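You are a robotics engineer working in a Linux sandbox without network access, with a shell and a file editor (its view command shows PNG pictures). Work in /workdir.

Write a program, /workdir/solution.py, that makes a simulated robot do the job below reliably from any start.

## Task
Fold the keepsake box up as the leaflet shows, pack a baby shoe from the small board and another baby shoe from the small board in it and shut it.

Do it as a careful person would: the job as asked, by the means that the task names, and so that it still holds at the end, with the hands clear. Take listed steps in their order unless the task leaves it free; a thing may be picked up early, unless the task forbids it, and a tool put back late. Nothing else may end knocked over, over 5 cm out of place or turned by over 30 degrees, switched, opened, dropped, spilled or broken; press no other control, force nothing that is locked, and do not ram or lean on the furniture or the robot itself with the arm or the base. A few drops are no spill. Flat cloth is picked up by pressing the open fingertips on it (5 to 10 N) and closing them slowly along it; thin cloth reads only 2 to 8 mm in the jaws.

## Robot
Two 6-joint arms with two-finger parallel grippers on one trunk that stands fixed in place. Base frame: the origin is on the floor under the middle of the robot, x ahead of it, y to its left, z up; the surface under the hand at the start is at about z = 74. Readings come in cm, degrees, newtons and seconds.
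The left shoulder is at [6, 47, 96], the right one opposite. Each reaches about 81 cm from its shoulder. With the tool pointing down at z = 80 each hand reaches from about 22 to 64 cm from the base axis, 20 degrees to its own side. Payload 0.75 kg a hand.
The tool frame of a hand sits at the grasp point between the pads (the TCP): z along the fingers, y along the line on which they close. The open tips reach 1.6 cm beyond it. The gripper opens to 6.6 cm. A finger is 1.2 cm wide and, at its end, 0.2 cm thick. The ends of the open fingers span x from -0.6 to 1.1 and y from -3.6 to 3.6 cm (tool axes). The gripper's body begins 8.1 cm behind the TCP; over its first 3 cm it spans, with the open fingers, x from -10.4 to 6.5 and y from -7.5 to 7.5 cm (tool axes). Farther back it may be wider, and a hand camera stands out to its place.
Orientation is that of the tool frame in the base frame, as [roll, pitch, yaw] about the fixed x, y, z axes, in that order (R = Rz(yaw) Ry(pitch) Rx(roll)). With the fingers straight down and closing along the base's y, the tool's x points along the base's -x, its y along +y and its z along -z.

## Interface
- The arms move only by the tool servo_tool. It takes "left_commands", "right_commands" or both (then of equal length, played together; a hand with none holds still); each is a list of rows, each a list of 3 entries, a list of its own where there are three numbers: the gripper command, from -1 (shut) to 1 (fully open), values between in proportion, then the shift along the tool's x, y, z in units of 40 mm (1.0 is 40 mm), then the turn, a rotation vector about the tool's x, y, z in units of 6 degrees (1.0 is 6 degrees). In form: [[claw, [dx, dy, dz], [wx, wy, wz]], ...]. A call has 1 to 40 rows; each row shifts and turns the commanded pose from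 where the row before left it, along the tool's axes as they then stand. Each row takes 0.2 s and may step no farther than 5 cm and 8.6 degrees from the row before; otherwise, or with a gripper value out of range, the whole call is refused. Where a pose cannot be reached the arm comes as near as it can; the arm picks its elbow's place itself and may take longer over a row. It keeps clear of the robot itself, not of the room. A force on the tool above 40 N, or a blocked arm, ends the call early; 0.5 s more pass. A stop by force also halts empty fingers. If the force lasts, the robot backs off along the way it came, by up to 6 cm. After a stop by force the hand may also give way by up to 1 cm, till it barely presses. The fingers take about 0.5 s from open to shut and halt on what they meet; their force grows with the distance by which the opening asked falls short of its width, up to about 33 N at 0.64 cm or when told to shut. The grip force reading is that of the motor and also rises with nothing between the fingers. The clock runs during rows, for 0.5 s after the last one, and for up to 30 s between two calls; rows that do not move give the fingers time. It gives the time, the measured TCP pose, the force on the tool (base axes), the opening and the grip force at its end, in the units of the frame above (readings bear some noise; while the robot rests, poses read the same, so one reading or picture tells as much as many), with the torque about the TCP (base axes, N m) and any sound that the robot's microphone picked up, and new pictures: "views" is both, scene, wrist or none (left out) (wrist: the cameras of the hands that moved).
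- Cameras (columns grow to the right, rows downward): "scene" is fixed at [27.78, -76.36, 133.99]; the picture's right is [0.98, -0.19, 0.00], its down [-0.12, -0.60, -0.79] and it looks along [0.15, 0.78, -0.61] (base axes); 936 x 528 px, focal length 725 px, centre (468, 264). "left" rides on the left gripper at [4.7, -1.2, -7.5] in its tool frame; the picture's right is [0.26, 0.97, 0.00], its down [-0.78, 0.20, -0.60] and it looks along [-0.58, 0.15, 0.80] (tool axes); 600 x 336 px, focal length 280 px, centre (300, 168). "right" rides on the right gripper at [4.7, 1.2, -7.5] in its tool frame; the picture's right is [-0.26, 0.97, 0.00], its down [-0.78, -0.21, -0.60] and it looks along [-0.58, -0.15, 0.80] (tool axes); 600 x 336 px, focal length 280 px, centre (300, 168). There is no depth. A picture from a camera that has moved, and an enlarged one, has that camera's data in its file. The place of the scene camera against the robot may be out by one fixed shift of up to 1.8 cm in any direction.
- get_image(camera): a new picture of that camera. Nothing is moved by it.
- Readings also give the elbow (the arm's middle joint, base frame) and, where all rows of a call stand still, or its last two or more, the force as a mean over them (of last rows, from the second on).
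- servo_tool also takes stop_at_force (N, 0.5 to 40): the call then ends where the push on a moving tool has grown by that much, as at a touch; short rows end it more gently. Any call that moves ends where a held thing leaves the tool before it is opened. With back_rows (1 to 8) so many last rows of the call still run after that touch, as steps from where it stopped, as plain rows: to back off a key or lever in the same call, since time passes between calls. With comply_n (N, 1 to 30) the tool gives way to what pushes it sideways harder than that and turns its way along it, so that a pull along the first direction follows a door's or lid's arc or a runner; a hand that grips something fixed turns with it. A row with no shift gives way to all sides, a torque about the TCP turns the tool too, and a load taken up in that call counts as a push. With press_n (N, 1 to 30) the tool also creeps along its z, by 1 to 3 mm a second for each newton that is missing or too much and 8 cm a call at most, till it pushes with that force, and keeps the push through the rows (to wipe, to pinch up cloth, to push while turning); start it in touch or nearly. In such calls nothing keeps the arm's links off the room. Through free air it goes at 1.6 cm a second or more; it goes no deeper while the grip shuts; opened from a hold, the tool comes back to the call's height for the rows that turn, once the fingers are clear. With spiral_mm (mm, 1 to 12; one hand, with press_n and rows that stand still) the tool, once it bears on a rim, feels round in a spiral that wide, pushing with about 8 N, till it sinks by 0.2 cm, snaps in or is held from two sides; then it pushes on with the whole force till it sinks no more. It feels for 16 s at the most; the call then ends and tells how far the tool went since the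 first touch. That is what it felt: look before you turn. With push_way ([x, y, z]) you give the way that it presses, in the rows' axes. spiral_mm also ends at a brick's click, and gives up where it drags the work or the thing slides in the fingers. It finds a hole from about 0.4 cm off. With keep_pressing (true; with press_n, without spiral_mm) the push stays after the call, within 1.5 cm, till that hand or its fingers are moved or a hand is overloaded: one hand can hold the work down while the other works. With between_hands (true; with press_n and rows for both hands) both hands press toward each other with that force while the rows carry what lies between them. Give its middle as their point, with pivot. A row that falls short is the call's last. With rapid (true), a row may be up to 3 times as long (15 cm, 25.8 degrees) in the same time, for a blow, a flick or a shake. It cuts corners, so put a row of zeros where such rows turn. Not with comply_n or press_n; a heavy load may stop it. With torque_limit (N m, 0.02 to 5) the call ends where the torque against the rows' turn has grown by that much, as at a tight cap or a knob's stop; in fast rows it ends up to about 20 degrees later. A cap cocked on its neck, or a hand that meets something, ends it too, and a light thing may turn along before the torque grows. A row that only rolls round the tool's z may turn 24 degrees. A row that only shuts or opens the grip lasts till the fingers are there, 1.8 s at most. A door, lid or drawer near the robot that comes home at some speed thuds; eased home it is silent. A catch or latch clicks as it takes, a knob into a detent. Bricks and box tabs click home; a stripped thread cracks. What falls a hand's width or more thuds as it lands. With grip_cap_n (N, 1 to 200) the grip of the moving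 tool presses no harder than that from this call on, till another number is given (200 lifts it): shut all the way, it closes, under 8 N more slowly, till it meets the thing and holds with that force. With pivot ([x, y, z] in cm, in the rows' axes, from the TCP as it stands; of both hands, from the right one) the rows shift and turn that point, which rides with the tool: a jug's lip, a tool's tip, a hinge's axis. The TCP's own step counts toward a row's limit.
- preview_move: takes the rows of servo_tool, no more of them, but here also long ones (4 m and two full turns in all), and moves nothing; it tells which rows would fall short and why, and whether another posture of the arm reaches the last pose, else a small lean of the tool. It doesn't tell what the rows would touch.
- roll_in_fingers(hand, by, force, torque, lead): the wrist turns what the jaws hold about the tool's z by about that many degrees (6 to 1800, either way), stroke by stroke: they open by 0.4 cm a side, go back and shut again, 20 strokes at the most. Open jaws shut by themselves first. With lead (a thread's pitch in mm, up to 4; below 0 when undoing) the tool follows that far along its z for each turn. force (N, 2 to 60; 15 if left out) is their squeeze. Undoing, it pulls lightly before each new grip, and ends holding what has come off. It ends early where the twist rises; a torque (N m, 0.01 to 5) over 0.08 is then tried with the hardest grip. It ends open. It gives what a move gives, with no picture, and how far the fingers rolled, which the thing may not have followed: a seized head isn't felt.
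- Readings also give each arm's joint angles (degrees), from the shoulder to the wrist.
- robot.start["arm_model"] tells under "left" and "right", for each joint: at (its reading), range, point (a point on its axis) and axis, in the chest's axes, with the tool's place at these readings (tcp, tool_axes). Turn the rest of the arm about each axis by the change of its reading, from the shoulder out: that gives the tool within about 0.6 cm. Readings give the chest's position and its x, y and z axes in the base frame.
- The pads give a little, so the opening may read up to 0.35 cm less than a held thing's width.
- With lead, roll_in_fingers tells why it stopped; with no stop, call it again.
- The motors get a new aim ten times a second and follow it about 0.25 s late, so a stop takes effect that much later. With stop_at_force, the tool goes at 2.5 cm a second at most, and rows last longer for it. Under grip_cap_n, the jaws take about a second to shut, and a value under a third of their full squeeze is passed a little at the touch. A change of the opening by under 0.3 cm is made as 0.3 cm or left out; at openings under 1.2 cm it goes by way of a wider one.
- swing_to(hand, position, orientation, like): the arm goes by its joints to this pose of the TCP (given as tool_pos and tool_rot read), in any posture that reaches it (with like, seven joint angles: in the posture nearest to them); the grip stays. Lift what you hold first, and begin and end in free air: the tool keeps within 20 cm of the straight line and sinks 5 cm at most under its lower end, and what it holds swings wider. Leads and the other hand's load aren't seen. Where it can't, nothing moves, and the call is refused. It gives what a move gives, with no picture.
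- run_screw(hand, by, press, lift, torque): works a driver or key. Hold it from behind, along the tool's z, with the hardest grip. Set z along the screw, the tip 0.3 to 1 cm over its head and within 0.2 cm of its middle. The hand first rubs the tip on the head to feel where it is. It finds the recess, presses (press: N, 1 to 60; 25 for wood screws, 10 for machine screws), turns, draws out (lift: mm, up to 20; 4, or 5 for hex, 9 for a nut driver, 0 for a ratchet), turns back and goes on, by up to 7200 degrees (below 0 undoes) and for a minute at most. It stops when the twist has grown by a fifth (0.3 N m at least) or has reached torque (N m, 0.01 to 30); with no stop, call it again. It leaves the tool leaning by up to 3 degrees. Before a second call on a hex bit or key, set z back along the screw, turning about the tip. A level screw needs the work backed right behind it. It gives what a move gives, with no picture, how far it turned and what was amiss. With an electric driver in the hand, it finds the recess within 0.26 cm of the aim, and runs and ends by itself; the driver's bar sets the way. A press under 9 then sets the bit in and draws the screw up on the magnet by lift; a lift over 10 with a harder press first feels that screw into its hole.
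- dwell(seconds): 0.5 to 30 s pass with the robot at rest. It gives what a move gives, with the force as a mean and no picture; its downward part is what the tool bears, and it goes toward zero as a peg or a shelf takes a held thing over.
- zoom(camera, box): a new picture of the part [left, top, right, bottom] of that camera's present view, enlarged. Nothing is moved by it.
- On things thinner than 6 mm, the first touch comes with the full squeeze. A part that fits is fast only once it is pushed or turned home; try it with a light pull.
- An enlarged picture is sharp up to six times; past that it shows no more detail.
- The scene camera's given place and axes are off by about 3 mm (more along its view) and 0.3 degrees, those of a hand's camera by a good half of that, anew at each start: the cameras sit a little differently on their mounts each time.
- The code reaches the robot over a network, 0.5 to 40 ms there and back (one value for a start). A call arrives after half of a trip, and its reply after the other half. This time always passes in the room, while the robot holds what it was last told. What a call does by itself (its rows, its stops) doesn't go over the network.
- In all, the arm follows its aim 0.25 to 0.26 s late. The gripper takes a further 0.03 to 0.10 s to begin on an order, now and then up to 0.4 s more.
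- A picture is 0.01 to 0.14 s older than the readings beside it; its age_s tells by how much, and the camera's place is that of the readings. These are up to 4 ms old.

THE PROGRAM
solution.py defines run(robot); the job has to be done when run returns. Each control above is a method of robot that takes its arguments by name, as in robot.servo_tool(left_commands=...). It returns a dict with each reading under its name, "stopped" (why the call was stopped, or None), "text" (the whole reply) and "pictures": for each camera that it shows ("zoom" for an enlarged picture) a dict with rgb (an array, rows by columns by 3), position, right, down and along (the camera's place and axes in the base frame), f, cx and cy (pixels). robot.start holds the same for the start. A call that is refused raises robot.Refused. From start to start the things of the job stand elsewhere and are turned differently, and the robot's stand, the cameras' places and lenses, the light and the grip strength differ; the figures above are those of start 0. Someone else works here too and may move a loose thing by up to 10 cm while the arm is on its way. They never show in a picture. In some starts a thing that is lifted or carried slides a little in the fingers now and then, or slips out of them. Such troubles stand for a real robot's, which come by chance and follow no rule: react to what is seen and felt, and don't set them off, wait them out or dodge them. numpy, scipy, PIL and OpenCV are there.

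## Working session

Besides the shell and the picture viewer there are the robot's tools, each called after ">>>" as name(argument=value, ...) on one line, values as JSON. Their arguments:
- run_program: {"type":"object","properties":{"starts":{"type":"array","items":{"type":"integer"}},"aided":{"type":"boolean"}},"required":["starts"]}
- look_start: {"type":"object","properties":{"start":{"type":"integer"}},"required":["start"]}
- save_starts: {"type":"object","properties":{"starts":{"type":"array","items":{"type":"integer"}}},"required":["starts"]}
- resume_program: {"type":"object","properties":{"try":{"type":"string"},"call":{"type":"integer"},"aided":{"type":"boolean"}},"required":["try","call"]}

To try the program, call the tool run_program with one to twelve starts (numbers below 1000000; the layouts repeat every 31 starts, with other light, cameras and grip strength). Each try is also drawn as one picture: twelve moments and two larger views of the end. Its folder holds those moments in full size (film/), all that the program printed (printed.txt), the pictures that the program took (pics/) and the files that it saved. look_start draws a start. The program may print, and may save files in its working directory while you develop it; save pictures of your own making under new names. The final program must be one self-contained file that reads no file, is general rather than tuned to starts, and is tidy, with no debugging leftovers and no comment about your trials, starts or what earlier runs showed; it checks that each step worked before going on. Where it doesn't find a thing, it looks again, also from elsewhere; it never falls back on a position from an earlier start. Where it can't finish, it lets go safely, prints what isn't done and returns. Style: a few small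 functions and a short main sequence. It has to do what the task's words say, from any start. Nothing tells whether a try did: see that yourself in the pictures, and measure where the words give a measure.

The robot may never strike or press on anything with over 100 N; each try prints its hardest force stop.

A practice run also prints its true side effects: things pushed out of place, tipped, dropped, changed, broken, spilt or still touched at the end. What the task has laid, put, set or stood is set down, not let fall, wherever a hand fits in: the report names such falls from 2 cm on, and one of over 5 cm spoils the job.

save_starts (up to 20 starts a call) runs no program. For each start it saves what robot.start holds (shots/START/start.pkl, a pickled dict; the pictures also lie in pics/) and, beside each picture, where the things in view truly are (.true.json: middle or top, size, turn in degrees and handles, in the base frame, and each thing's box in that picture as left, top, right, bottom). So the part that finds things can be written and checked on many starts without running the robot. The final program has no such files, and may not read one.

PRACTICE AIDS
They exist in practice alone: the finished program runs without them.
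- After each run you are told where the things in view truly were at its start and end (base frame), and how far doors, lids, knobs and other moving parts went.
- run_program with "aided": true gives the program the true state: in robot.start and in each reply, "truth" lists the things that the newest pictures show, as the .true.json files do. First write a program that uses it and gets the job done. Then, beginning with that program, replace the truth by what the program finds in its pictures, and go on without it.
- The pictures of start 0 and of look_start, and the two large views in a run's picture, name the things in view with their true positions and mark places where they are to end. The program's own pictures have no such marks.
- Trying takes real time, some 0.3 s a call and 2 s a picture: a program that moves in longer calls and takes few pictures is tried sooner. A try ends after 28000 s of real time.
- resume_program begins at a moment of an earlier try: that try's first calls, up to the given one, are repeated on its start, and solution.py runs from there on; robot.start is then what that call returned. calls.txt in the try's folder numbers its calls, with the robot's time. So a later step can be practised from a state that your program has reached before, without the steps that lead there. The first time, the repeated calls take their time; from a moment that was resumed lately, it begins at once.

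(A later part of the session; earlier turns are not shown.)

View /workdir/tmp/a.png

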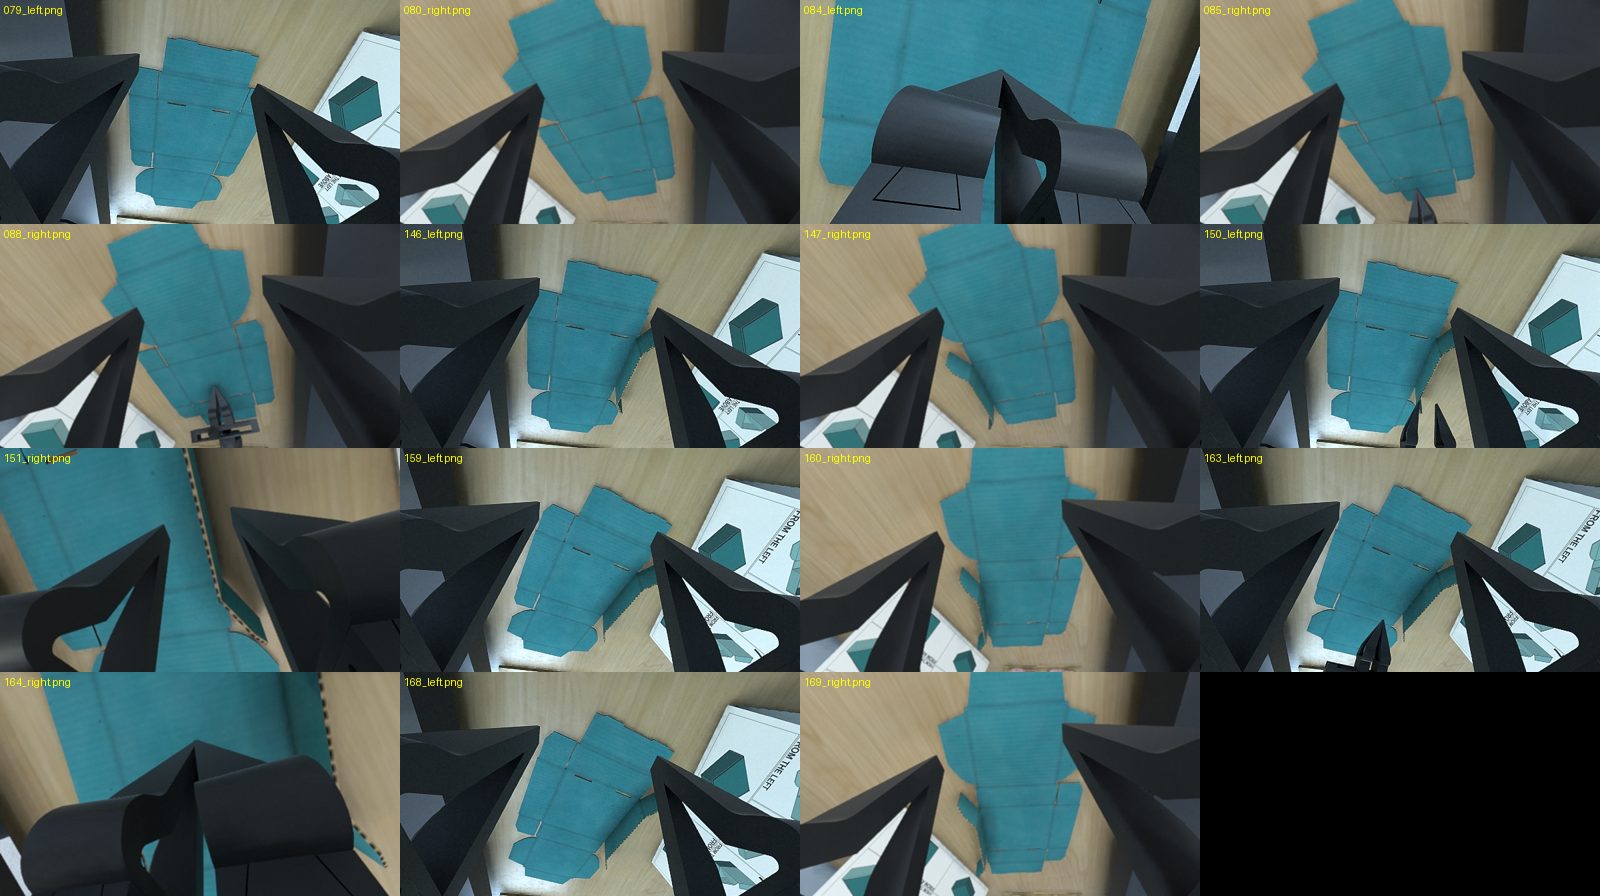

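```bash
cd /workdir; sed -n 1000,1420p solution.py
```

```text
        box.angles.update(front=front, top=top, inner=inner)
        inside = apply(box.frame('inner'), [-4, spot, -clear])
        height = min(4, inside[2] - TABLE - np.interp(inner, [10, 60], [1, 0]))
        behind = apply(box.frame('front'), [-4, 8 + height, -.15])
        outside = backed * behind + (1 - backed) * (inside + 5.4 * outward - 3.6 * UP)
        across = unit(outside - inside)
        roll = np.interp(front + top + inner, [150, 230], [0, 10])
        R = rot(-roll * across) @ frame(np.cross(across, B[:3, 0]), -B[:3, 0])
        return dict(G=tool((outside + inside) / 2, R), width=np.linalg.norm(outside - inside))

    found = [box.angles[name] for name in FRONT]
    first = jaws(*found, 18.6, 0, 1.5)
    hover(arm, first['G'], first['width'], 5).to(**first, step=1.5).go()
    # Angles of the three creases, spot on the inner wall, share of the outer finger, push inward and down, moves.
    stages = [(*found, 18.6, 0, 0, 0, 0), (70, 60, 5, 18.6, 0, 2, 1, 2), (80, 75, 8, 18.6, 0, 3, 2, 2),
              (82, 85, 10, 18.6, 1, 3, 4, 2), (90, 88, 10, 18.6, 1, 4, 5, 2), (90, 95, 40, 18.8, 1, 2, 5, 3),
              (90, 97, 60, 19.2, 1, 0, 6, 3)]
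    for *where, inward, down in between(stages):
        arm.follow(**jaws(*where), load=-inward * outward - down * UP, step=.7, turn=3).go()


def pinch_home(rig, box):
    """Pinch the doubled front wall, and slide it down in a light grip until its tabs click into the floor."""
    arm, B = rig.left, box.frame()
    G = tool(apply(B, [-4, 7.8, 1.1]), arm.goal()[:3, :3])
    for twist in (0, 0, 4, -4, 0):
        arm.to(G @ pose(0, rot(twist * UP)), width=0, load=6 * B[:3, 1] + 3 * UP, rows=6).go()
        if arm.reading('grip_width') < 1.15 and not twist:
            break
    with suppress(Failure):
        arm.stay(load=0, rows=3).go(grip_cap_n=7)
        for down in (6, 10, 14, 18):
            if rig.clicks > 1 or apply(arm.pose(), TIP)[2] < TABLE + .5:
                break
            arm.stay(load=-down * UP, rows=4).go()
    arm.stay(width=4, load=0, rows=3).go(grip_cap_n=200)
    box.angles.update(LOCKED if rig.clicks else dict(front=60, top=70, inner=30))
    withdraw(arm, 7).go()


def fold_front(rig, box):
    """Raise the front wall, roll it over the ears and lock it."""
    left, right = rig.arms

    def steady(spot, lean):
        hold(rig, box, right, spot, lean)
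        confirm(rig, box)

    def curl(count):
        move_box(rig, box, [35, -8.5, 0])
        steady((2.4, -1.8), 20)
        raise_panel(box, left, 'inner', X, 1, CURL_UP)

    def is_curled():
        stand_back(rig, box, 'front', 'top')
        return box.angles['front'] > 30

    def latch(count):
        steady((2.4, -.5), 26)
        roll_over(left, box)
        pinch_home(rig, box)

    def is_latched():
        stand_back(rig, box, *FRONT)
        return box.angles['front'] > 79

    def seat(count):
        hold_wall(rig, box, 30, 12 + 3 * count)

    def has_clicked():
        stand_back(rig, box)
        return rig.clicks

    rig.clicks = 0
    insist(rig, box, curl, is_curled, 'the front wall is not up')
    insist(rig, box, latch, is_latched, 'the front wall is not rolled over')
    box.angles.update(LOCKED)
    box.locked.update(LOCKED)
    if rig.clicks < 2:
        insist(rig, box, seat, has_clicked, 'the tabs of the front wall have not clicked')


def fold_lid_edge(rig, box, name):
    """Raise a wing or the flap of the lid."""
    left, right = rig.arms
    wing = SWING_UP + [(160, 6, 26, 0, 0, 1, 1.5, 7)]
    place, lean, stages, least = {'far wing': ([33, 7, 0], -Y, wing, 86),
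                                  'near wing': ([32.5, 5.4, 21], -Y, wing, 86),
                                  'flap': ([32, 6.5, 8], X, FLAP_UP, 42)}[name]

    def action(count):
        move_box(rig, box, place)
        hold(rig, box, left, (0, -18), 33, force=16)
        confirm(rig, box)
        raise_panel(box, right, name, lean, -.5, stages)

    def done():
        stand_back(rig, box, name)
        return box.angles[name] > least

    insist(rig, box, action, done, f'the {name} is not up')
    if name != 'flap':
        box.angles[name] = min(box.angles[name], 97)
        box.locked.add(name)


def fold_box(rig, box):
    """Fold the sides, the ears, the front and the edges of the lid, in the leaflet's order."""
    stand_back(rig, box)
    for side in ('far', 'near'):
        fold_wall(rig, box, side)
    for side, end in (('near', 'back'), ('near', 'front'), ('far', 'front'), ('far', 'back')):
        fold_ear(rig, box, side, end)
    fold_front(rig, box)
    for name in ('far wing', 'near wing', 'flap'):
        fold_lid_edge(rig, box, name)
    stand_back(rig, box, 'far back ear', 'near back ear')
    for side in ('far', 'near'):
        if box.angles[f'{side} back ear'] < 88.5:      # an ear that stands out would jam the back wall
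            fold_ear(rig, box, side, 'back')


# ---------------------------------------------------------------- the shoes

SLOTS = {-3.6, 2.}      # where the shoes lie across the box
SHOE_MIDDLE = TABLE + 2.3
SHOE_LENGTH = 11.1
LOOKOUTS = [(36, 26, -X), (47, 30, -X), (38, 34, Y), (34, 14, -X), (30, 40, -X), (44, 14, Y), (36, 26, -X)]


def nearest_shoe(view, outline):
    """Middle and long axis of the shoe at the camera's end of an outline, into which a second shoe may merge."""
    for _ in range(3):
        hull = cv2.moments(cv2.convexHull(outline[:, :2].astype(np.float32)))
        R = rot(np.degrees(np.arctan2(2 * hull['mu11'], hull['mu20'] - hull['mu02']) / 2) * UP)
        if R[:, 0] @ (outline.mean(0) - view.camera[:3, 3]) < 0:
            R = R @ rot(180 * UP)
        outline = outline[outline @ R[:, 0] < np.min(outline @ R[:, 0]) + SHOE_LENGTH]
    low, high = np.min(outline @ R, 0), np.max(outline @ R, 0)
    middle = R @ (low + high) / 2
    beyond = middle - ((high - low)[0] / 2 + .5) * R[:, 0]
    whole = sample(np.ones(view.pink.shape), view.pixels(beyond[None]))[0]
    return middle if whole else (middle + beyond) / 2, R[:, 0]


def shoes_in(view, box, filled):
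    """Middle and long axis of each shoe in a picture, apart from those in the filled slots."""
    x, y = np.meshgrid(np.arange(15, 70, .2), np.arange(-20, 55, .2), indexing='ij')
    points = np.stack([x, y, np.full(x.shape, SHOE_MIDDLE)], -1)
    u, v, _ = np.moveaxis(apply(np.linalg.inv(box.frame()), points), -1, 0)
    pink = (sample(view.pink, view.pixels(points)) > .5) & ((points - view.camera[:3, 3]) @ view.camera[:3, 2] > 2)
    for slot in filled:
        pink &= (np.abs(u) > 7.5) | (np.abs(v - slot) > 3.1)
    pink = cv2.morphologyEx(pink.astype(np.uint8), cv2.MORPH_CLOSE, np.ones((5, 5), np.uint8))
    outlines = cv2.findContours(pink, cv2.RETR_EXTERNAL, cv2.CHAIN_APPROX_NONE)[0]
    return [nearest_shoe(view, points[outline[:, 0, 1], outline[:, 0, 0]])
            for outline in outlines if cv2.contourArea(cv2.convexHull(outline)) * .2 ** 2 > 10]


def shoe_grip(arm, middle, axis):
    """The pose that grips a shoe across its middle, leaning along it as far as the reach demands."""
    home = (arm.chain.points[1] - middle) * [1, 1, 0]
    side = axis * np.sign(axis @ (unit(home) - X))
    lean = np.interp(np.linalg.norm(home), [50, 62], [0, 25]) * (side @ unit(home))
    return tool(middle - .5 * UP, leaning(side, lean, side)), side


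def overlook(rig, G, height):
    """What the left hand sees from above and a little behind the pose G."""
    rig.left.swing(G @ pose([3 + height / 3, 0, -height]), OPEN).go()
    rig.wait(.5)
    return View(rig.picture('left'), rig.left)


def find_shoe(rig, box, filled, shoes):
    """Look round for a shoe that is not packed, unless some are in sight, and follow it till the hand is over it."""
    arm = rig.left
    for x, y, side in LOOKOUTS:
        shoes = shoes or shoes_in(overlook(rig, tool([x, y, TABLE], frame(-UP, side)), 20), box, filled)
        for height in (14, 7, 7, 7, 7):
            if not shoes:
                break
            middle, axis = min(shoes, key=lambda shoe: np.linalg.norm(shoe[0] - apply(arm.pose(), TIP)))
            shoes = shoes_in(overlook(rig, shoe_grip(arm, middle, axis)[0], height), box, filled)
            for shoe in shoes:
                if height < 10 and np.linalg.norm(shoe[0] - middle) < 1.5:
                    return shoe
    raise Failure('no shoe was found')


def take_shoe(arm, G):
    """Feel with the open fingers for what a shoe stands on and grip it just above that; gives the pose of the grip."""
    arm.to(pose(3.5 * UP) @ G).go()
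    arm.free = False
    arm.to(G, step=1).to(pose(-1.4 * UP) @ G, width=5.5, step=.4).stay(load=-5 * UP, rows=3).go()
    G = pose((arm.pose()[2, 3] + .5 - G[2, 3]) * UP) @ G
    arm.to(G, load=0, rows=3).go()
    arm.to(G, width=0, rows=7).go()
    return G


def put_shoe(rig, box, middle, axis, slot):
    """Take a shoe across its middle and set it down in a slot of the box."""
    arm = rig.left
    G, side = shoe_grip(arm, middle, axis)
    G = take_shoe(arm, G)
    in_hand = np.linalg.inv(pose(middle, np.column_stack([-side, np.cross(side, UP), UP]))) @ G

    def held():
        return arm.reading('grip_width') > 1.2 and arm.reading('grasp_force') > 5

    def carried(G, **how):
        if not (held() and arm.to(G, **how).go() and held()):
            raise Failure('the shoe is not in the jaws')

    def target(height):
        return box.frame() @ pose([0, slot, SHOE_MIDDLE - TABLE + height]) @ in_hand

    try:
        carried(pose(7.5 * UP) @ G, step=1.5)
        carried(target(7.4))
        look(rig, box)
        carried(target(7.1))
        carried(target(1.1), step=1.2)
        carried(target(-.2), step=.4)
    except Failure:
        arm.reset()
        if held():
            arm.shift((G[2, 3] + 8 - arm.goal()[2, 3]) * UP).to(pose(8 * UP) @ G).to(G, step=1).go()
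        raise
    finally:
        if held():
            arm.stay(width=max(arm.reading('grip_width'), 3) + 1.3, rows=2).stay(rows=3).go()
        withdraw(arm, 7).go()


def lies_in(view, box, slot, others):
    """Whether a picture shows a shoe lying straight in a slot."""
    B = box.frame()
    return any(np.all(np.abs(apply(np.linalg.inv(B), middle)[:2] - [0, slot]) < [2, 1.6]) and abs(axis @ B[:3, 0]) > .9
               for middle, axis in shoes_in(view, box, others))


def pack_shoes(rig, box):
    """Put shoes into the free slots of the box until a picture shows one in each."""
    filled, stray = set(), []

    def action(_):
        move_box(rig, box, [33, 5, 6], 3)
        put_shoe(rig, box, *find_shoe(rig, box, filled, stray), min(SLOTS - filled))

    def done():
        stand_back(rig, box)
        view = overlook(rig, box.frame() @ tool([0, -1.5, 2], frame(-UP, -X)), 14)
        filled.add(min(SLOTS - filled))
        filled.difference_update([slot for slot in filled if not lies_in(view, box, slot, filled - {slot})])
        stray[:] = shoes_in(view, box, filled)
        return filled == SLOTS

    insist(rig, box, action, done, 'a shoe is not in the box', 12)


# ---------------------------------------------------------------- the lid

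def swung(box, angle):
    """Share a whole turn of the lid between its two creases."""
    back = min(max(.55 * angle, angle - 14), 90)
    box.angles.update(back=back, lid=angle - back)


def lift_lid(rig, box):
    """Lift the lid by its flap, so that it stays clear of the table."""
    arm, grip = rig.right, tool([0, -31, CARD / 2], frame(Y, -X))
    G = box.frame('flap') @ grip
    arm.swing(G @ pose(-6 * UP), 4).to(G, step=1.5).go()
    arm.free = False
    arm.to(G, width=0, rows=6).go()
    for angles in (np.linspace(0, 75, 14)[1:], np.linspace(70, 35, 6)):
        for angle in angles:
            swung(box, angle)
            arm.to(box.frame('flap') @ grip)
        arm.stay(rows=5).go()
    arm.stay(width=5, rows=3).go()
    arm.free = True
    park(arm.shift(-6 * arm.goal()[:3, 2]), box).go()
    box.angles.update(back=22, lid=0)
    look(rig, box, 'back')
    if box.angles['back'] < 12:
        raise Failure('the lid was not lifted')


def push_lid_over(rig, box):
    """Push the lid up and over with the right hand, which ends with one finger on it and one against the back wall."""
    left, right = rig.arms
    B = box.frame()

    def behind(p, lean, width):
        return dict(G=tool(p, B[:3, :3] @ leaning(-Y, lean, -X), width / 2 * Y), width=width)

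    def on_lid(angle, clear=0):
        swung(box, angle)
        p = apply(box.frame('lid'), [0, np.interp(angle, [30, 65, 132], [-27.5, -27, -20.7]), -.1 - clear])
        return behind(p, np.interp(angle, [30, 80, 132], [40, 30, 34]), np.interp(angle, [70, 115], [0, OPEN]))

    start = box.angles['back'] + box.angles['lid']
    start = min(start, 12 + start / 2)
    G = on_lid(start, 1)['G']
    hover(right, pose(-4 * B[:3, 1]) @ G, 0, 9).shift(-9 * UP).to(G).go()
    right.free = False
    for angles in np.array_split(np.linspace(start, 132, 24)[1:], 8):
        for angle in angles:
            right.to(**on_lid(angle), step=1.5)
        right.go()
        if gap(right.pose(), right.goal())[0] > 2:
            raise Failure('the back wall is jammed')
    right.stay(load=-2 * UP, rows=2).go()
    park(withdraw(left, 1.5).shift(7 * B[:3, 1] + 3 * UP), box).go()
    p = apply(B, [0, -3.3, 8.75])
    right.to(**behind(p, 34, OPEN), step=.5).to(**behind(p, 44, 6.25), rows=4).go()
    box.angles['lid'] = 60
    look(rig, box, 'lid')


def tuck_flap(box, left, right, extra):
    """Bend the flap in with the left hand while the right one lowers the lid."""
    start, G = box.angles['lid'], right.goal()

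    def on_flap(lid, flap, at, clear=0):
        box.angles.update(back=90, lid=max(lid, start), flap=flap + extra)
        return at_front(box, apply(box.frame('flap'), [0, -28.97 - at, -clear]), 35, X / 2)

    left.swing(on_flap(0, 45, 2.7, 5), 0).to(on_flap(0, 45, 2.7, 2), step=1.5).go()
    # Angles of the lid and the flap, distance of the finger from their crease, push, moves.
    stages = [(59, 45, 2.7, 0, 0), (59, 85, 2.6, 2, 3), (62, 107, 2.7, 3, 3),
              (73, 107, 2.8, 3, 3), (79, 102, 1.8, 3, 2)]
    for lid, flap, at, push in between(stages):
        left.follow(on_flap(lid, flap, at), load=push * box.frame('flap')[:3, 2], step=.7, rows=3)
        before, after = 4.4 / np.tan(np.radians([start, box.angles['lid']]))
        right.to(pose((after - before) * UP) @ G, rows=3).go()
    left.shift(3 * box.frame()[:3, 1] + UP, load=0, step=1).go()
    withdraw(left, 3)


def flap_is_in(rig, box):
    """Look down on the front wall, over which a flap that has missed the box would jut out."""
    B = box.frame()
    rig.left.to(at_front(box, apply(B, [0, 10, 16]), 25), width=OPEN).go()
    rig.wait(.5)
    view = View(rig.picture('left'), rig.left)
    spots = view.pixels(apply(B, [[u, 9.3, 6] for u in np.linspace(-5, 5, 21)]))
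    return sample(view.card, spots).sum() <= sample(view.wood, spots).sum()


def press_lid(rig, box):
    """Press the lid home with the left hand, and take the right one off it."""
    left, right = rig.arms
    G = at_front(box, apply(box.frame(), [0, 5.5, 5.95]), 35)
    left.swing(pose(4 * UP) @ G, 0)
    for _ in range(3):
        left.follow(G, [UP], load=-2 * UP, step=.5, rows=4).go()
    park(withdraw(right), box).go()
    box.angles.update(back=88, lid=92, flap=88)


def shut_lid(rig, box):
    """Bring the lid over the box, tuck its flap in and press it home."""
    left, right = rig.arms

    def bring_over(count):
        stand_back(rig, box, *['back', 'lid'] * (count > 0))
        if box.angles['back'] < 12:
            move_box(rig, box, [35, -5, 0])
        hold_wall(rig, box, 45, 8)
        confirm(rig, box)
        if box.angles['back'] < 12:
            lift_lid(rig, box)
        push_lid_over(rig, box)

    def is_over():
        return not right.free and 45 < box.angles['lid'] < 72

    def tuck(count):
        if count:
            park(left, box)
            right.to(astride, step=.5).go()
            box.angles['flap'] = 58
            look(rig, box, 'lid')
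        if is_over():
            tuck_flap(box, left, right, 3 * count)

    def is_shut():
        stand_back(rig, box)
        rig.wait(5)
        look(rig, box, 'back', 'lid')
        return box.angles['back'] + box.angles['lid'] > 172

    insist(rig, box, bring_over, is_over, 'the lid is not over the box')
    astride = right.goal()
    insist(rig, box, tuck, lambda: flap_is_in(rig, box), 'the flap is not tucked in')
    insist(rig, box, lambda count: press_lid(rig, box), is_shut, 'the lid does not stay shut')


# ---------------------------------------------------------------- the job

def run(robot):
    rig = Rig(robot)
    steps = {'fold the box': fold_box, 'pack the shoes': pack_shoes, 'shut the box': shut_lid}
    try:
        box = find_box(rig)
        for name, step in list(steps.items()):
            step(rig, box)
            del steps[name]
    except (Failure, robot.Refused) as trouble:
        part_hands(rig)
        print(f'Not done: {", ".join(steps)} ({trouble}).')
```

```bash
cd /workdir; cp solution.py tmp/final_080.py; cat dev/b.sh; ls dev src; cat src/look.py | sed -n 60,140p; cat src/main.py
```

```text
#!/bin/bash
cd /workdir; cat src/core.py src/model.py src/vision.py src/look.py src/devhead.py src/steps.py src/shoes.py src/lid.py src/devmain.py "$@" > solution.py; python3 -c "import solution"
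dev:
b.sh
base.py
e1.py
e2.py
e3.py
e4.py
e5.py
e6.py
e7.py
e8.py
fake.py
final.py
fit0.py
fit1.py
geom.py
l.sh
lid.sh
load.py
mk.sh
mont.py
pinch_ear.txt
res.sh
show.py
smoke.py
srch.py
steps_ctx6.py
t.sh
trace.py

src:
core.py
devhead.py
devmain.py
doc.py
e1.py
e2.py
e3.py
e4.py
e5.py
lid.py
look.py
m1.py
m2.py
m3.py
m4.py
main.py
model.py
shoes.py
steps.py
vision.py
x1.py
x2.py
x3.py
x4.py
x5.py
x6.py
x7.py
    return arm.swing(tool([np.clip(x - 4, 29, 42), y, TABLE + 21] + aside * np.ones(3), frame(-UP, arm.sign * Y)), OPEN)


def look(rig, box, *names):
    """Measure where the box stands and how far its creases are folded; the named ones have just been worked on."""
    views = hand_views(rig)
    search(box, views, [box.place])
    for _ in range(2):
        for name in names:
            sweep(box, views, name)
        search(box, views, [box.place])
        raised = [name for name, angle in box.angles.items() if name not in box.locked
                  and (angle < 30 < box.angles[PANELS[name][0]] if name in EARS else angle > 3)]
        edges = fit(box, views, raised)
        if not names:
            break
    EDGES[:] = views, edges
    if sum(len(points) for found in edges for _, points, _, _ in found) < 60:
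        raise Failure('the box is not to be seen')


def confirm(rig, box):
    """Look at the box, which should be where it was last seen."""
    before = box.frame()
    look(rig, box)
    distance, angle = gap(before, box.frame())
    if distance > 2 or angle > 8:
        raise Failure('the box has been moved')


# ---------------------------------------------------------------- the job

def run(robot):
    rig, box = setup(robot)
    steps = {'fold the box': fold_box, 'pack the shoes': pack_shoes, 'shut the box': shut_lid}
    try:
        for name, step in list(steps.items()):
            step(rig, box); note('STAGE', name)
            del steps[name]
    except (Failure, robot.Refused) as trouble:
        part_hands(rig)
        print(f'Not done: {", ".join(steps)} ({trouble}).')
```

```bash
cd /workdir; cat src/devmain.py src/devhead.py; cat dev/show.py; dev/b.sh src/main.py
```

```text
def note(*a): print(f'#{RIG[0].robot.n}',*[round(x,2) if isinstance(x,float) else x for x in a])
_View=View
class View(_View):
    def __init__(s,picture,arm=None):
        _View.__init__(s,picture,arm)
        s.raw=dict(picture,rgb=cv2.imencode('.jpg',picture['rgb'],[1,97])[1])
def keep(name,views,**k):
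    pickle.dump(dict(k,views=[(v.raw,getattr(v,'arm',None) and v.arm.side,getattr(v,'joints',None)) for v in views],cal={a.side:(a.offsets,a.mount) for a in RIG[0].arms},start={k:v for k,v in RIG[0].start.items() if k!='pictures'}),open(name+'.pkl','wb'))
_hv=hand_views
def hand_views(rig): return [] if FAKE==1 else _hv(rig)
_look=look
def look(rig,box,*names):
    if FAKE==1: return
    pred=(box.place.copy(),dict(box.angles)); err=None
    try: _look(rig,box,*names)
    except Failure as e: err=e
    views,edges=EDGES; t=rig.robot.known
    keep(f'look{rig.robot.n:04d}',views,pred=pred,truth=dict(t),names=names,got=(box.place.copy(),dict(box.angles)))
    note('look',sys._getframe(1+(sys._getframe(1).f_code.co_name=='confirm')).f_code.co_name,[sum(len(e[1]) for e in E) for E in edges],box.place,'moved',box.place-pred[0],'err',box.place-t.get('place',box.place),*[f"{n}:{pred[1][n]:.0f}>{box.angles[n]:.0f}({t.get(n,-1):.0f})" for n in names],*[f"!{n}:{a:.0f}({t[n]:.0f})" for n,a in box.angles.items() if n in t and n not in names and abs(a-t[n])>6])
    if FAKE: box.place=pred[0]; box.angles.update(pred[1])
    if err: raise err
_find=find_box
def find_box(rig):
    box=spot_box(View(rig.start['pictures']['scene'])) if FAKE else _find(rig)
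    RIG.append(box); return box
def setup(robot,angles=None,place=None):
    """Fresh start, or a resume with the calibration and state that the earlier try saved."""
    global FAKE
    robot=Counted(robot); resumed='scene' not in robot.start.get('pictures',{}) or robot.start['t']>0
    if resumed:
        D=pickle.load(open(open('/workdir/tmp/resume.txt').read().strip(),'rb'))
        robot.start=dict(D['start'],**robot.start); robot.n=int(open('/workdir/tmp/resume.txt').read().strip()[-8:-4])
    rig=Rig(robot); RIG[:]=[rig]
    if resumed:
        for a in rig.arms: a.offsets,a.mount=D['cal'][a.side]
        box=Box(D['got'][0]); box.angles.update(D['got'][1]); RIG.append(box); robot.known.update(D['truth'])
    else:
        box=find_box(rig)
        if FAKE and angles: box.angles.update(angles); box.place=np.array(place,float)
    return rig,box
_shoes_in=shoes_in
def shoes_in(view,box,filled):
    shoes=_shoes_in(view,box,filled)
    if RIG:
        rig=RIG[0]; keep(f'shoe{rig.robot.n:04d}', [view], got=(box.place, dict(box.angles)), truth=dict(rig.robot.known), shoes=rig.robot.shoes)
        note('shoes', *[f"{m[:2]} {np.degrees(np.arctan(a[1] / a[0])):.0f} |" for m, a in shoes], 'true', rig.robot.shoes)
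    return shoes
import pickle, os, sys
VERB=FAKE=0; FORCE=['']
np.set_printoptions(precision=1, suppress=True, linewidth=200)
NAMES={'right side':'near wall','left side':'far wall','right front ear':'near front ear','left front ear':'far front ear','right back ear':'near back ear','left back ear':'far back ear','front wall':'front','wall top':'top','inner wall':'inner','back wall':'back','lid':'lid','right lid wing':'near wing','left lid wing':'far wing','lid flap':'flap'}
OFF0 = {'left': [1.27,0.15,-0.12,-2.45,-1.14,-0.21], 'right': [-0.8,-0.15,-0.03,1.72,0.93,-2.71]}
def truth(r):
    o={}
    for t in r.get('truth') or []:
        if 'now' in t: o[NAMES[t['name'][13:]]]=t['now']
        if t['name']=='keepsake box': o['place']=[*t['centre'][:2],(t['yaw']+360)%360-180]; o['tilt']=t['tilt']
    return o
def short(o): return ' '.join(f"{''.join(w[0] for w in k.split()) if ' ' in k else k}{'g' if 'wing' in k else ''}={v:.0f}" for k,v in o.items() if k!='place' and abs(v)>.9)+f" {o.get('place')}"
RIG=[]; EDGES=[]
def log(tag,arm=None,box=None,only=None):
    r=RIG[0].last; s=''; t=truth(r)
    if only: t={k:v for k,v in t.items() if k in only or k in('place','tilt')}
    if arm: s=f"{apply(np.linalg.inv(box.frame())@arm.pose(),TIP)} F{np.array(arm.reading('ft_force'))} w{arm.reading('grip_width')}"
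    print(f"#{RIG[0].robot.n}",tag,s,short(t))
def snap(name,P=None,half=22,cam='scene'):
    rig=RIG[0]
    if (getattr(rig.robot.r,'fake',0)==1): return
    if cam!='scene': c=rig.robot.get_image(camera=cam)['pictures'][cam]
    else:
        c=rig.start['pictures'].get('scene') or dict(position=np.array([27.78,-76.36,133.99]),right=np.array([.98,-.19,0]),down=np.array([-.12,-.6,-.79]),along=np.array([.15,.78,-.61]),f=725,cx=468,cy=264); D=np.array(P)-c['position']; d=D@c['along']; x,y=D@c['right']/d*c['f']+c['cx'],D@c['down']/d*c['f']+c['cy']; w=half*c['f']/d
        c=rig.robot.zoom(camera='scene',box=[int(v) for v in (max(0,x-w),max(0,y-w*.56),min(936,x+w),min(528,y+w*.56))])['pictures']['zoom']
    cv2.imwrite(name+'.png',c['rgb'][...,::-1])
class Counted:
    def __init__(s,r): s.r=r; s.n=0; s.start=r.start; s.Refused=r.Refused; s.known={}; s.shoes=[]
    def __getattr__(s,k):
        def f(**a):
            s.n+=1; o=getattr(s.r,k)(**a); s.known.update(truth(o)); s.shoes=[(*t['centre'],(t['yaw']+180)%180-90,t['tilt']) for t in o.get('truth') or [] if t['name']=='baby shoe'] or s.shoes
            if o.get('stopped'): print('STOP',s.n,o['stopped'][:150])
            elif k=='servo_tool' and 'short' in o['text']: print('SHORT',s.n,[l for l in o['text'].split('\n') if 'short' in l][0][:200])
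            for l in o.get('text','').split('\n'):
                if any(w in l.lower() for w in ('click','sound','heard','thud','microph')): print('SOUND',s.n,l[:200])
            return o
        return f
import builtins
def print(*a, **k):
    if FAKE: return builtins.print(*a, **k)
    with open('log.txt','a') as f: builtins.print(*a, file=f)

ALL=['front', 'top', 'inner','far wall','near wall','far front ear','near front ear','far back ear','near back ear','tilt']
LID = ['back', 'lid', 'flap', 'far wing', 'near wing', 'far wall', 'near wall', 'far back ear', 'near back ear', 'tilt']
sys_path=__import__('sys').path.insert(0,'/workdir/dev')
from load import *
# show.py mode look files...   mode: raw|got|true
ims=[]
for f in sys.argv[2:]:
    D,rig,views=load(f); box=Box(D['got'][0]); box.angles.update(D['got'][1])
    if sys.argv[1]=='true': box.angles.update({k:v for k,v in D['truth'].items() if k in box.angles})
    for v in views:
        im=draw(v,None if sys.argv[1]=='raw' else box,None if sys.argv[1]=='raw' else list(v.edges(box.frames(),3)),s=4/3); ims.append(im)
if len(ims)%2: ims.append(ims[0]*0)
cv2.imwrite('/workdir/tmp/a.png',np.vstack([np.hstack(ims[i:i+2]) for i in range(0,len(ims),2)]))
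```

>>> run_program(starts=[105], aided=true)

```text
start 105: the program ran to its end; ended at 311 s after 189 calls; force stops 1, the hardest at 40 N; side effects: none; picture: runs/081_start105/film.png
truly, at the start (base frame, cm): keepsake box middle [42.2, -7.6, 74.1], turned -166.0 degrees; baby shoe middle [32.8, 32.8, 76.2], turned -111.0 degrees; keepsake box inside top [42.3, -7.7, 74.3], turned -166.0 degrees; baby shoe middle [46.0, 28.2, 76.2], turned -106.0 degrees; keepsake box right front ear middle [29.1, 0.3, 74.1], turned to -0.0 degrees (shut 90.0, open 0.0); keepsake box right side middle [31.6, -10.2, 74.1], turned to -0.0 degrees (shut 90.0, open 0.0); small board middle [39.4, 30.5, 74.2], turned -109.0 degrees; keepsake box front wall middle [39.6, 3.0, 74.1], turned to -0.0 degrees (shut 90.0, open 0.0); keepsake box wall top middle [38.9, 6.0, 74.1], turned to -0.0 degrees (shut 90.0, open 0.0); keepsake box inner wall middle [38.1, 9.0, 74.1], turned to -0.0 degrees (shut 90.0, open 0.0); keepsake box right back ear middle [34.2, -20.6, 74.1], turned to 0.0 degrees (shut 90.0, open 0.0); keepsake box back wall middle [44.8, -18.2, 74.1], turned to -0.0 degrees (shut 90.0, open 0.0); keepsake box left front ear middle [50.2, 5.5, 74.1], turned to -0.0 degrees (shut 90.0, open 0.0); keepsake box left side middle [52.8, -5.0, 74.1], turned to -0.0 degrees (shut 90.0, open 0.0); keepsake box right lid wing middle [37.9, -31.0, 74.1], turned to 0.0 degrees (shut 90.0, open 0.0); keepsake box left back ear middle [55.4, -15.4, 74.1], turned to 0.0 degrees (shut 90.0, open 0.0)
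truly, at the end (base frame, cm): keepsake box middle [40.4, -8.5, 74.1], turned 167.0 degrees; baby shoe middle [32.8, 32.8, 76.2], turned -111.0 degrees; keepsake box inside top [40.4, -8.7, 74.3], turned 167.0 degrees; baby shoe middle [46.0, 28.2, 76.2], turned -106.0 degrees; keepsake box lid flap middle [33.4, -39.0, 74.2], turned to 0.1 degrees (shut 90.0, open 0.0); small board middle [39.4, 30.5, 74.2], turned -109.0 degrees; red network plug middle [36.3, -59.6, 75.8], turned 0.0 degrees; keepsake box inner wall middle [44.3, 8.1, 74.2], turned to -0.0 degrees (shut 90.0, open 0.0); keepsake box lid middle [35.7, -29.3, 74.2], turned to -0.2 degrees (shut 90.0, open 0.0); keepsake box left lid wing middle [45.2, -31.8, 74.2], turned to 0.2 degrees (shut 90.0, open 0.0); keepsake box right front ear middle [32.2, 4.4, 74.2], turned to 0.2 degrees (shut 90.0, open 0.0); keepsake box wall top middle [43.6, 5.2, 74.2], turned to 0.5 degrees (shut 90.0, open 0.0); keepsake box front wall middle [42.9, 2.1, 74.2], turned to 0.2 degrees (shut 90.0, open 0.0); black power plug middle [31.5, -64.3, 75.8], turned 0.0 degrees; keepsake box right lid wing middle [26.0, -27.4, 74.2], turned to 0.2 degrees (shut 90.0, open 0.0); keepsake box left front ear middle [52.3, -0.7, 76.9], turned to -32.4 degrees (shut 90.0, open 0.0)
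truly, parts that move: keepsake box right front ear turns from 90 (shut) to 0 (open) degrees: -0 at the start, -0 to 0.2 on the way, 0.2 at the end; keepsake box right side turns from 90 (shut) to 0 (open) degrees: -0 at the start, -0 to 0.1 on the way, 0.1 at the end; keepsake box front wall turns from 90 (shut) to 0 (open) degrees: -0 at the start, -0.1 to 0.2 on the way, 0.2 at the end; keepsake box wall top turns from 90 (shut) to 0 (open) degrees: -0 at the start, -0 to 0.5 on the way, 0.5 at the end; keepsake box inner wall turns from 90 (shut) to 0 (open) degrees: -0 at the start, -0 to -0 on the way, -0 at the end; keepsake box right back ear turns from 90 (shut) to 0 (open) degrees: 0 at the start, 0 to 0.3 on the way, 0.3 at the end; keepsake box back wall turns from 90 (shut) to 0 (open) degrees: -0 at the start, -0.1 to 0.1 on the way, 0.1 at the end; keepsake box left front ear turns from 90 (shut) to 0 (open) degrees: -0 at the start, -64.5 to -0 on the way, -32.4 at the end
```

```bash
cd /workdir; cut -c1-260 runs/081_start105/log.txt | grep -v " up \| walk" | head -120; cat dev/load.py
```

```text
#20 calibrated 707 0.96 [42.2 -7.  14.9] [-0.9 -1.3  1.8  1.2 -0.7  1. ] [ 0.8  0.3 -0.9  0.4 -1.  -1.5]
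#24 look stand_back [17, 219] [42.3 -7.  15. ] moved [ 0.1 -0.1  0.1] err [0.1 0.6 1. ]
#28 look approach [21, 221] [42.2 -7.2 14.9] moved [-0.1 -0.1 -0. ] err [0.  0.4 0.9]
#32 drag [-0.9 -0.5 -0. ] [-0.3  0.1  0. ] [ 4.2 -3.6  7.7] [4.7 1.6 4.4] [0. 0. 0.] [0. 0. 0.] [41.3, -7.8, 11.0]
#33 drag [-0.7 -0.5 -0. ] [-0.2  0.3  0. ] [ 6.1 -1.1  9.9] [ 3.5 -0.8  5.1] [-3.2 -1.6  0. ] [-0.9  0.5  0. ] [39.3, -8.3, 9.0]
#34 drag [-0.1 -0.2 -0. ] [-0.1  0.2  0. ] [3.9 3.7 9.3] [ 3.5 -1.1  4.2] [-5.8 -3.4  0. ] [-1.6  1.4  0. ] [36.9, -9.0, 8.0]
#38 look stand_back [11, 223] [36.8 -8.9  9.1] moved [1.8 0.1 9.1] err [0.1 0.4 1.1]
#42 look approach [29, 224] [36.7 -8.9  9.2] moved [-0.1 -0.1  0.1] err [0.  0.4 1.2]
#46 drag [-0.   0.1 -0. ] [-0.5  0.2 -0. ] [-4.   4.8 19. ] [6.3 0.  4.8] [0. 0. 0.] [0. 0. 0.] [36.7, -9.8, 7.0]
#47 drag [-0.1  0.1 -0. ] [-0.6  0.3 -0. ] [-2.9  3.4 18.6] [ 5.5 -0.5  5.4] [-0.1  0.4  0. ] [-1.6  0.9  0. ] [36.4, -9.9, 5.0]
#48 drag [-0.1  0.1 -0. ] [-0.3  0.3 -0. ] [-2.4  1.7 19.4] [ 7.3 -4.6  9.2] [-0.3  0.6  0. ] [-3.7  1.7  0. ] [36.3, -9.9, 5.0]
#49 drag [-0.1  0.1 -0. ] [-0.3  0.3 -0. ] [ 0.9 -1.  17.1] [ 7.7 -3.7 12.8] [-0.6  0.9  0. ] [-4.9  2.8  0. ] [36.3, -10.0, 5.0]
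#50 drag [-0.1  0.1 -0. ] [-0.3  0.3 -0. ] [ 0.9  0.4 19. ] [ 8.5 -4.9 14.7] [-0.9  1.3  0. ] [-6.   3.8  0. ] [36.3, -10.0, 5.0]
#54 look stand_back [23, 218] [36.5 -9.6  5.9] moved [ 1.5 -0.6  5.9] err [0.2 0.4 0.9]
#58 look approach [32, 217] [36.4 -9.6  5.9] moved [-0.1 -0.  -0. ] err [0.1 0.4 0.9]
#62 drag [ 0.   0.2 -0. ] [-0.3  0.3 -0. ] [ 4.  -3.8  6.5] [4.7 0.4 5.2] [0. 0. 0.] [0. 0. 0.] [35.7, -9.8, 3.0]
#63 drag [ 0.1  0.1 -0. ] [-0.1  0.2 -0. ] [ 2.5 -6.7  7.6] [ 4.3 -0.1  4.3] [0.  0.7 0. ] [-1.1  1.1  0. ] [35.6, -9.8, 2.0]
#67 look stand_back [10, 214] [35.6 -9.3  3.2] moved [ 0.6 -0.3  3.2] err [0.1 0.4 1.2]
#71 look approach [13, 207] [35.6 -9.4  3.2] moved [-0.1 -0.1  0. ] err [0.1 0.3 1.2]
#74 look action [190] [35.9 -9.6  3. ] moved [ 0.3 -0.2 -0.1] err [0.2 0.4 1. ]
#75 down [11.2 -2.9  0.3] F[-5.4 -4.5 13. ] w6.5  [35.7, -10.0, 2.0]
#76 push [10.9 -3.   0.3] F[ 7.7  0.4 14. ] w6.6  [35.7, -10.0, 2.0]
#118 peak153 g0.75 lead-1.20 [ 0.6 -4.   2.9] F[-0.5 -0.5  8.4] w6.6 fw=154 [35.0, -10.1, 0.0]
#124 look stand_back [13, 226] [35.1 -9.6  0.8] moved [-0.4  0.  -2.2] err [0.1 0.4 0.8] far wall:91>91(90)
#124 carry right 8.15 40.85 [35.1 -9.6  0.8] [ 40.5  -8.2 -12. ]
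#128 look approach [28, 89] [35.1 -9.6  0.8] moved [ 0. -0.  0.] err [0.1 0.4 0.8]
#135 look stand_back [4, 207] [ 40.3  -8.2 -12.2] moved [-0.2  0.  -0.2] err [0.  0.4 0.8]
#139 look approach [6, 44] [ 40.5  -7.9 -11.8] moved [0.2 0.3 0.3] err [0.2 0.7 1.2]
#139 TROUBLE the box is not to be seen
#143 look stand_back [4, 204] [ 40.3  -8.1 -12.3] moved [-0.2 -0.3 -0.4] err [-0.   0.5  0.7] near wall:0>2(0)
#147 look approach [5, 44] [ 40.6  -7.9 -11.7] moved [0.3 0.2 0.5] err [0.3 0.7 1.3]
#147 TROUBLE the box is not to be seen
#151 look stand_back [7, 207] [ 40.3  -8.1 -12.2] moved [-0.3 -0.2 -0.5] err [-0.   0.5  0.8] near wall:2>2(0)
#155 look approach [13, 45] [ 40.6  -7.9 -11.7] moved [0.3 0.2 0.5] err [0.3 0.7 1.3]
#155 TROUBLE the box is not to be seen
#159 look stand_back [10, 209] [ 40.3  -8.2 -12.2] moved [-0.3 -0.3 -0.5] err [0.  0.4 0.8] near wall:2>0(0)
#163 look approach [5, 42] [ 40.5  -8.  -11.9] moved [0.2 0.2 0.3] err [0.2 0.6 1.1]
#163 TROUBLE the box is not to be seen
#167 look stand_back [13, 207] [ 40.3  -8.1 -12.1] moved [-0.2 -0.1 -0.3] err [-0.   0.5  0.9] near wall:0>0(0)
#171 look approach [27, 44] [ 40.5  -7.9 -11.8] moved [0.3 0.2 0.4] err [0.2 0.7 1.2]
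#174 look action [5] [ 40.5  -7.8 -12. ] moved [-0.   0.1 -0.2] err [0.1 0.7 1. ]
#174 TROUBLE the box is not to be seen
STOP 175 stopped in row 1 (right hand): the force on the tool passed its limit at 40 N (the readings are from after the stop); the commanded pose is now the me
#179 look stand_back [2, 207] [ 40.3  -8.2 -12.3] moved [-0.2 -0.3 -0.2] err [-0.1  0.3  0.7] near wall:0>2(0)
#183 look approach [4, 45] [ 40.7  -8.  -11.8] moved [0.3 0.1 0.5] err [0.3 0.5 1.2]
#183 TROUBLE the box is not to be seen
#187 look stand_back [23, 208] [ 40.3  -8.1 -12.2] moved [-0.3 -0.1 -0.4] err [-0.1  0.4  0.8] near wall:2>0(0)
Not done: fold the box, pack the shoes, shut the box (the near wall is not up).
import sys,pickle,time,json,glob; sys.path.insert(0,'/workdir')
import solution as S
from solution import *
S.FAKE=1
print=builtins.print
def load(f,cal=True):
    D=pickle.load(open(f,'rb'))
    class R: start=D['start']
    rig=Rig(R); views=[]
    if cal:
        for a in rig.arms: a.offsets,a.mount=D['cal'][a.side]
    for raw,side,q in D['views']:
        p=dict(raw,rgb=cv2.imdecode(raw['rgb'],1)); arm=side and getattr(rig,side)
        if arm: arm.joints=lambda q=q: q
        v=S._View(p,arm); v.rgb=p['rgb']; views.append(v)
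    return D,rig,views
def draw(v,box,edges=None,s=2):
    im=cv2.resize(v.rgb[...,::-1],None,fx=s,fy=s,interpolation=cv2.INTER_CUBIC)
    for n,F in (box.frames() if box else {}).items():
        cv2.polylines(im,[np.round(((v.pixels(apply(F,OUTLINES[n]+v.facing(F)))+.5)*s-.5)*8).astype(np.int32)],True,(0,0,255),1,16,3)
    for e in edges or []:
        for p in e[2]: cv2.circle(im,tuple(np.round((p+.5)*s-.5).astype(int)),2,(0,255,255),-1)
    return im
```

```bash
cd /workdir; ls shots | tr '\n' ' '; echo; python3 - <<'E'
import cv2, numpy as np, glob
def feats(f):
    rgb=cv2.imread(f)[...,::-1]
    r,g,b=cv2.split(cv2.GaussianBlur(rgb.astype(np.float32),(0,0),.7)); t=r+g+b+30
    G,Yl=(g-r)/t,(g-b)/t
    return rgb,G,Yl,t
out=[]
for f in ['runs/080_start105/pics/079_left.png','runs/080_start105/pics/080_right.png','runs/080_start105/pics/159_left.png']:
    rgb,G,Yl,t=feats(f)
    card=G>.09; wood=(Yl-G>.065)&(Yl>.04)|(t>690)&(G<.02)
    m=np.zeros_like(rgb); m[card]=(0,200,200); m[wood]=(200,150,50)
    out.append(np.hstack([rgb,m]))
cv2.imwrite('tmp/a.png',np.vstack(out)[...,::-1])
E
for d in runs/07[478]*; do echo -n "$d "; grep "look stand_back" $d/log.txt | head -3 | awk '{printf "%s %s ", $4,$5}'; echo; done
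```

```text
0 1 10 11 12 13 14 15 16 17 18 19 2 20 21 22 23 24 25 26 27 28 29 3 30 4 5 6 7 8 9 
runs/074_start0 [207, 228] [203, 222] [208, 223] 
runs/074_start10 [156, 218] [157, 214] [178, 211] 
runs/074_start11 [183, 214] [162, 156] [156, 142] 
runs/074_start12 [187, 222] [192, 218] [187, 219] 
runs/074_start14 [191, 204] [170, 202] [173, 202] 
runs/074_start15 [182, 223] [188, 218] [188, 218] 
runs/074_start16 [204, 227] [202, 218] [200, 220] 
runs/074_start4 [196, 225] [192, 219] [189, 220] 
runs/074_start5 [142, 199] [131, 208] [141, 207] 
runs/074_start6 [176, 222] [190, 229] [187, 228] 
runs/074_start7 [197, 219] [207, 219] [200, 229] 
runs/074_start8 [152, 221] [163, 227] [173, 217] 
runs/077_start1 [175, 219] [154, 212] [171, 211] 
runs/077_start11 [177, 211] [145, 154] [142, 150] 
runs/077_start13 [174, 176] [187, 212] [188, 212] 
runs/077_start17 [201, 220] [207, 219] [214, 223] 
runs/077_start18 [198, 229] [194, 223] [172, 218] 
runs/077_start19 [190, 220] [156, 186] [156, 176] 
runs/077_start2 [154, 213] [154, 181] [193, 184] 
runs/077_start20 [155, 220] [154, 214] [176, 209] 
runs/077_start21 [204, 218] [166, 187] [158, 177] 
runs/077_start23 [205, 220] [210, 218] [211, 211] 
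runs/077_start3 [133, 228] [157, 222] [153, 215] 
runs/077_start9 [185, 222] [124, 138] [113, 129] 
runs/078_start1 [175, 223] [165, 218] [165, 211] 
runs/078_start2 [153, 219] [145, 186] [196, 185] 
runs/078_start22 [210, 220] [173, 170] [190, 155] 
runs/078_start24 [178, 218] [183, 205] [181, 208] 
runs/078_start25 [211, 224] [198, 224] [194, 223] 
runs/078_start26 [157, 216] [142, 210] [166, 214] 
runs/078_start27 [196, 223] [153, 163] [147, 149] 
runs/078_start28 [217, 210] [213, 218] [192, 219] 
runs/078_start29 [206, 208] [187, 217] [184, 208] 
runs/078_start30 [141, 187] [188, 208] [188, 213] 
runs/078_start4 [191, 224] [192, 221] [194, 223] 
runs/078_start9 [185, 222] [120, 139] [112, 123] 
```

View /workdir/tmp/a.png

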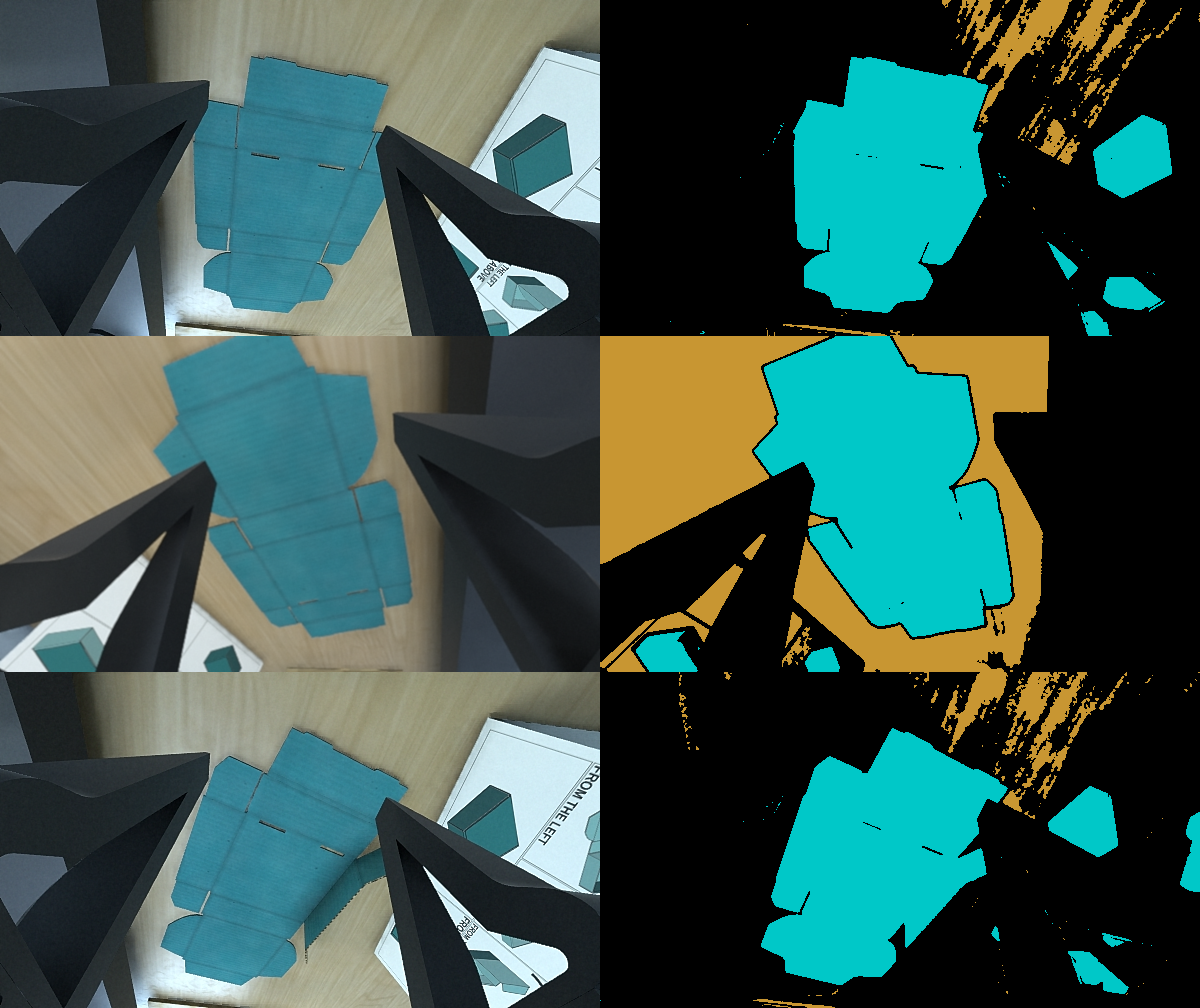

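>>> save_starts(starts=[500,501,502,503,504,505,506,507,508,509,510,511,512,513,514,515,516,517,518,519])

```text
shots/500: start.pkl, pics/000_scene.true.json, pics/000_right.true.json, pics/000_left.true.json
shots/501: start.pkl, pics/000_scene.true.json, pics/000_right.true.json, pics/000_left.true.json
shots/502: start.pkl, pics/000_scene.true.json, pics/000_right.true.json, pics/000_left.true.json
shots/503: start.pkl, pics/000_scene.true.json, pics/000_right.true.json, pics/000_left.true.json
shots/504: start.pkl, pics/000_scene.true.json, pics/000_right.true.json, pics/000_left.true.json
shots/505: start.pkl, pics/000_scene.true.json, pics/000_right.true.json, pics/000_left.true.json
shots/506: start.pkl, pics/000_scene.true.json, pics/000_right.true.json, pics/000_left.true.json
shots/507: start.pkl, pics/000_scene.true.json, pics/000_right.true.json, pics/000_left.true.json
shots/508: start.pkl, pics/000_scene.true.json, pics/000_right.true.json, pics/000_left.true.json
shots/509: start.pkl, pics/000_scene.true.json, pics/000_right.true.json, pics/000_left.true.json
shots/510: start.pkl, pics/000_scene.true.json, pics/000_right.true.json, pics/000_left.true.json
shots/511: start.pkl, pics/000_scene.true.json, pics/000_right.true.json, pics/000_left.true.json
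shots/512: start.pkl, pics/000_scene.true.json, pics/000_right.true.json, pics/000_left.true.json
shots/513: start.pkl, pics/000_scene.true.json, pics/000_right.true.json, pics/000_left.true.json
shots/514: start.pkl, pics/000_scene.true.json, pics/000_right.true.json, pics/000_left.true.json
shots/515: start.pkl, pics/000_scene.true.json, pics/000_right.true.json, pics/000_left.true.json
shots/516: start.pkl, pics/000_scene.true.json, pics/000_right.true.json, pics/000_left.true.json
shots/517: start.pkl, pics/000_scene.true.json, pics/000_right.true.json, pics/000_left.true.json
shots/518: start.pkl, pics/000_scene.true.json, pics/000_right.true.json, pics/000_left.true.json
shots/519: start.pkl, pics/000_scene.true.json, pics/000_right.true.json, pics/000_left.true.json
```

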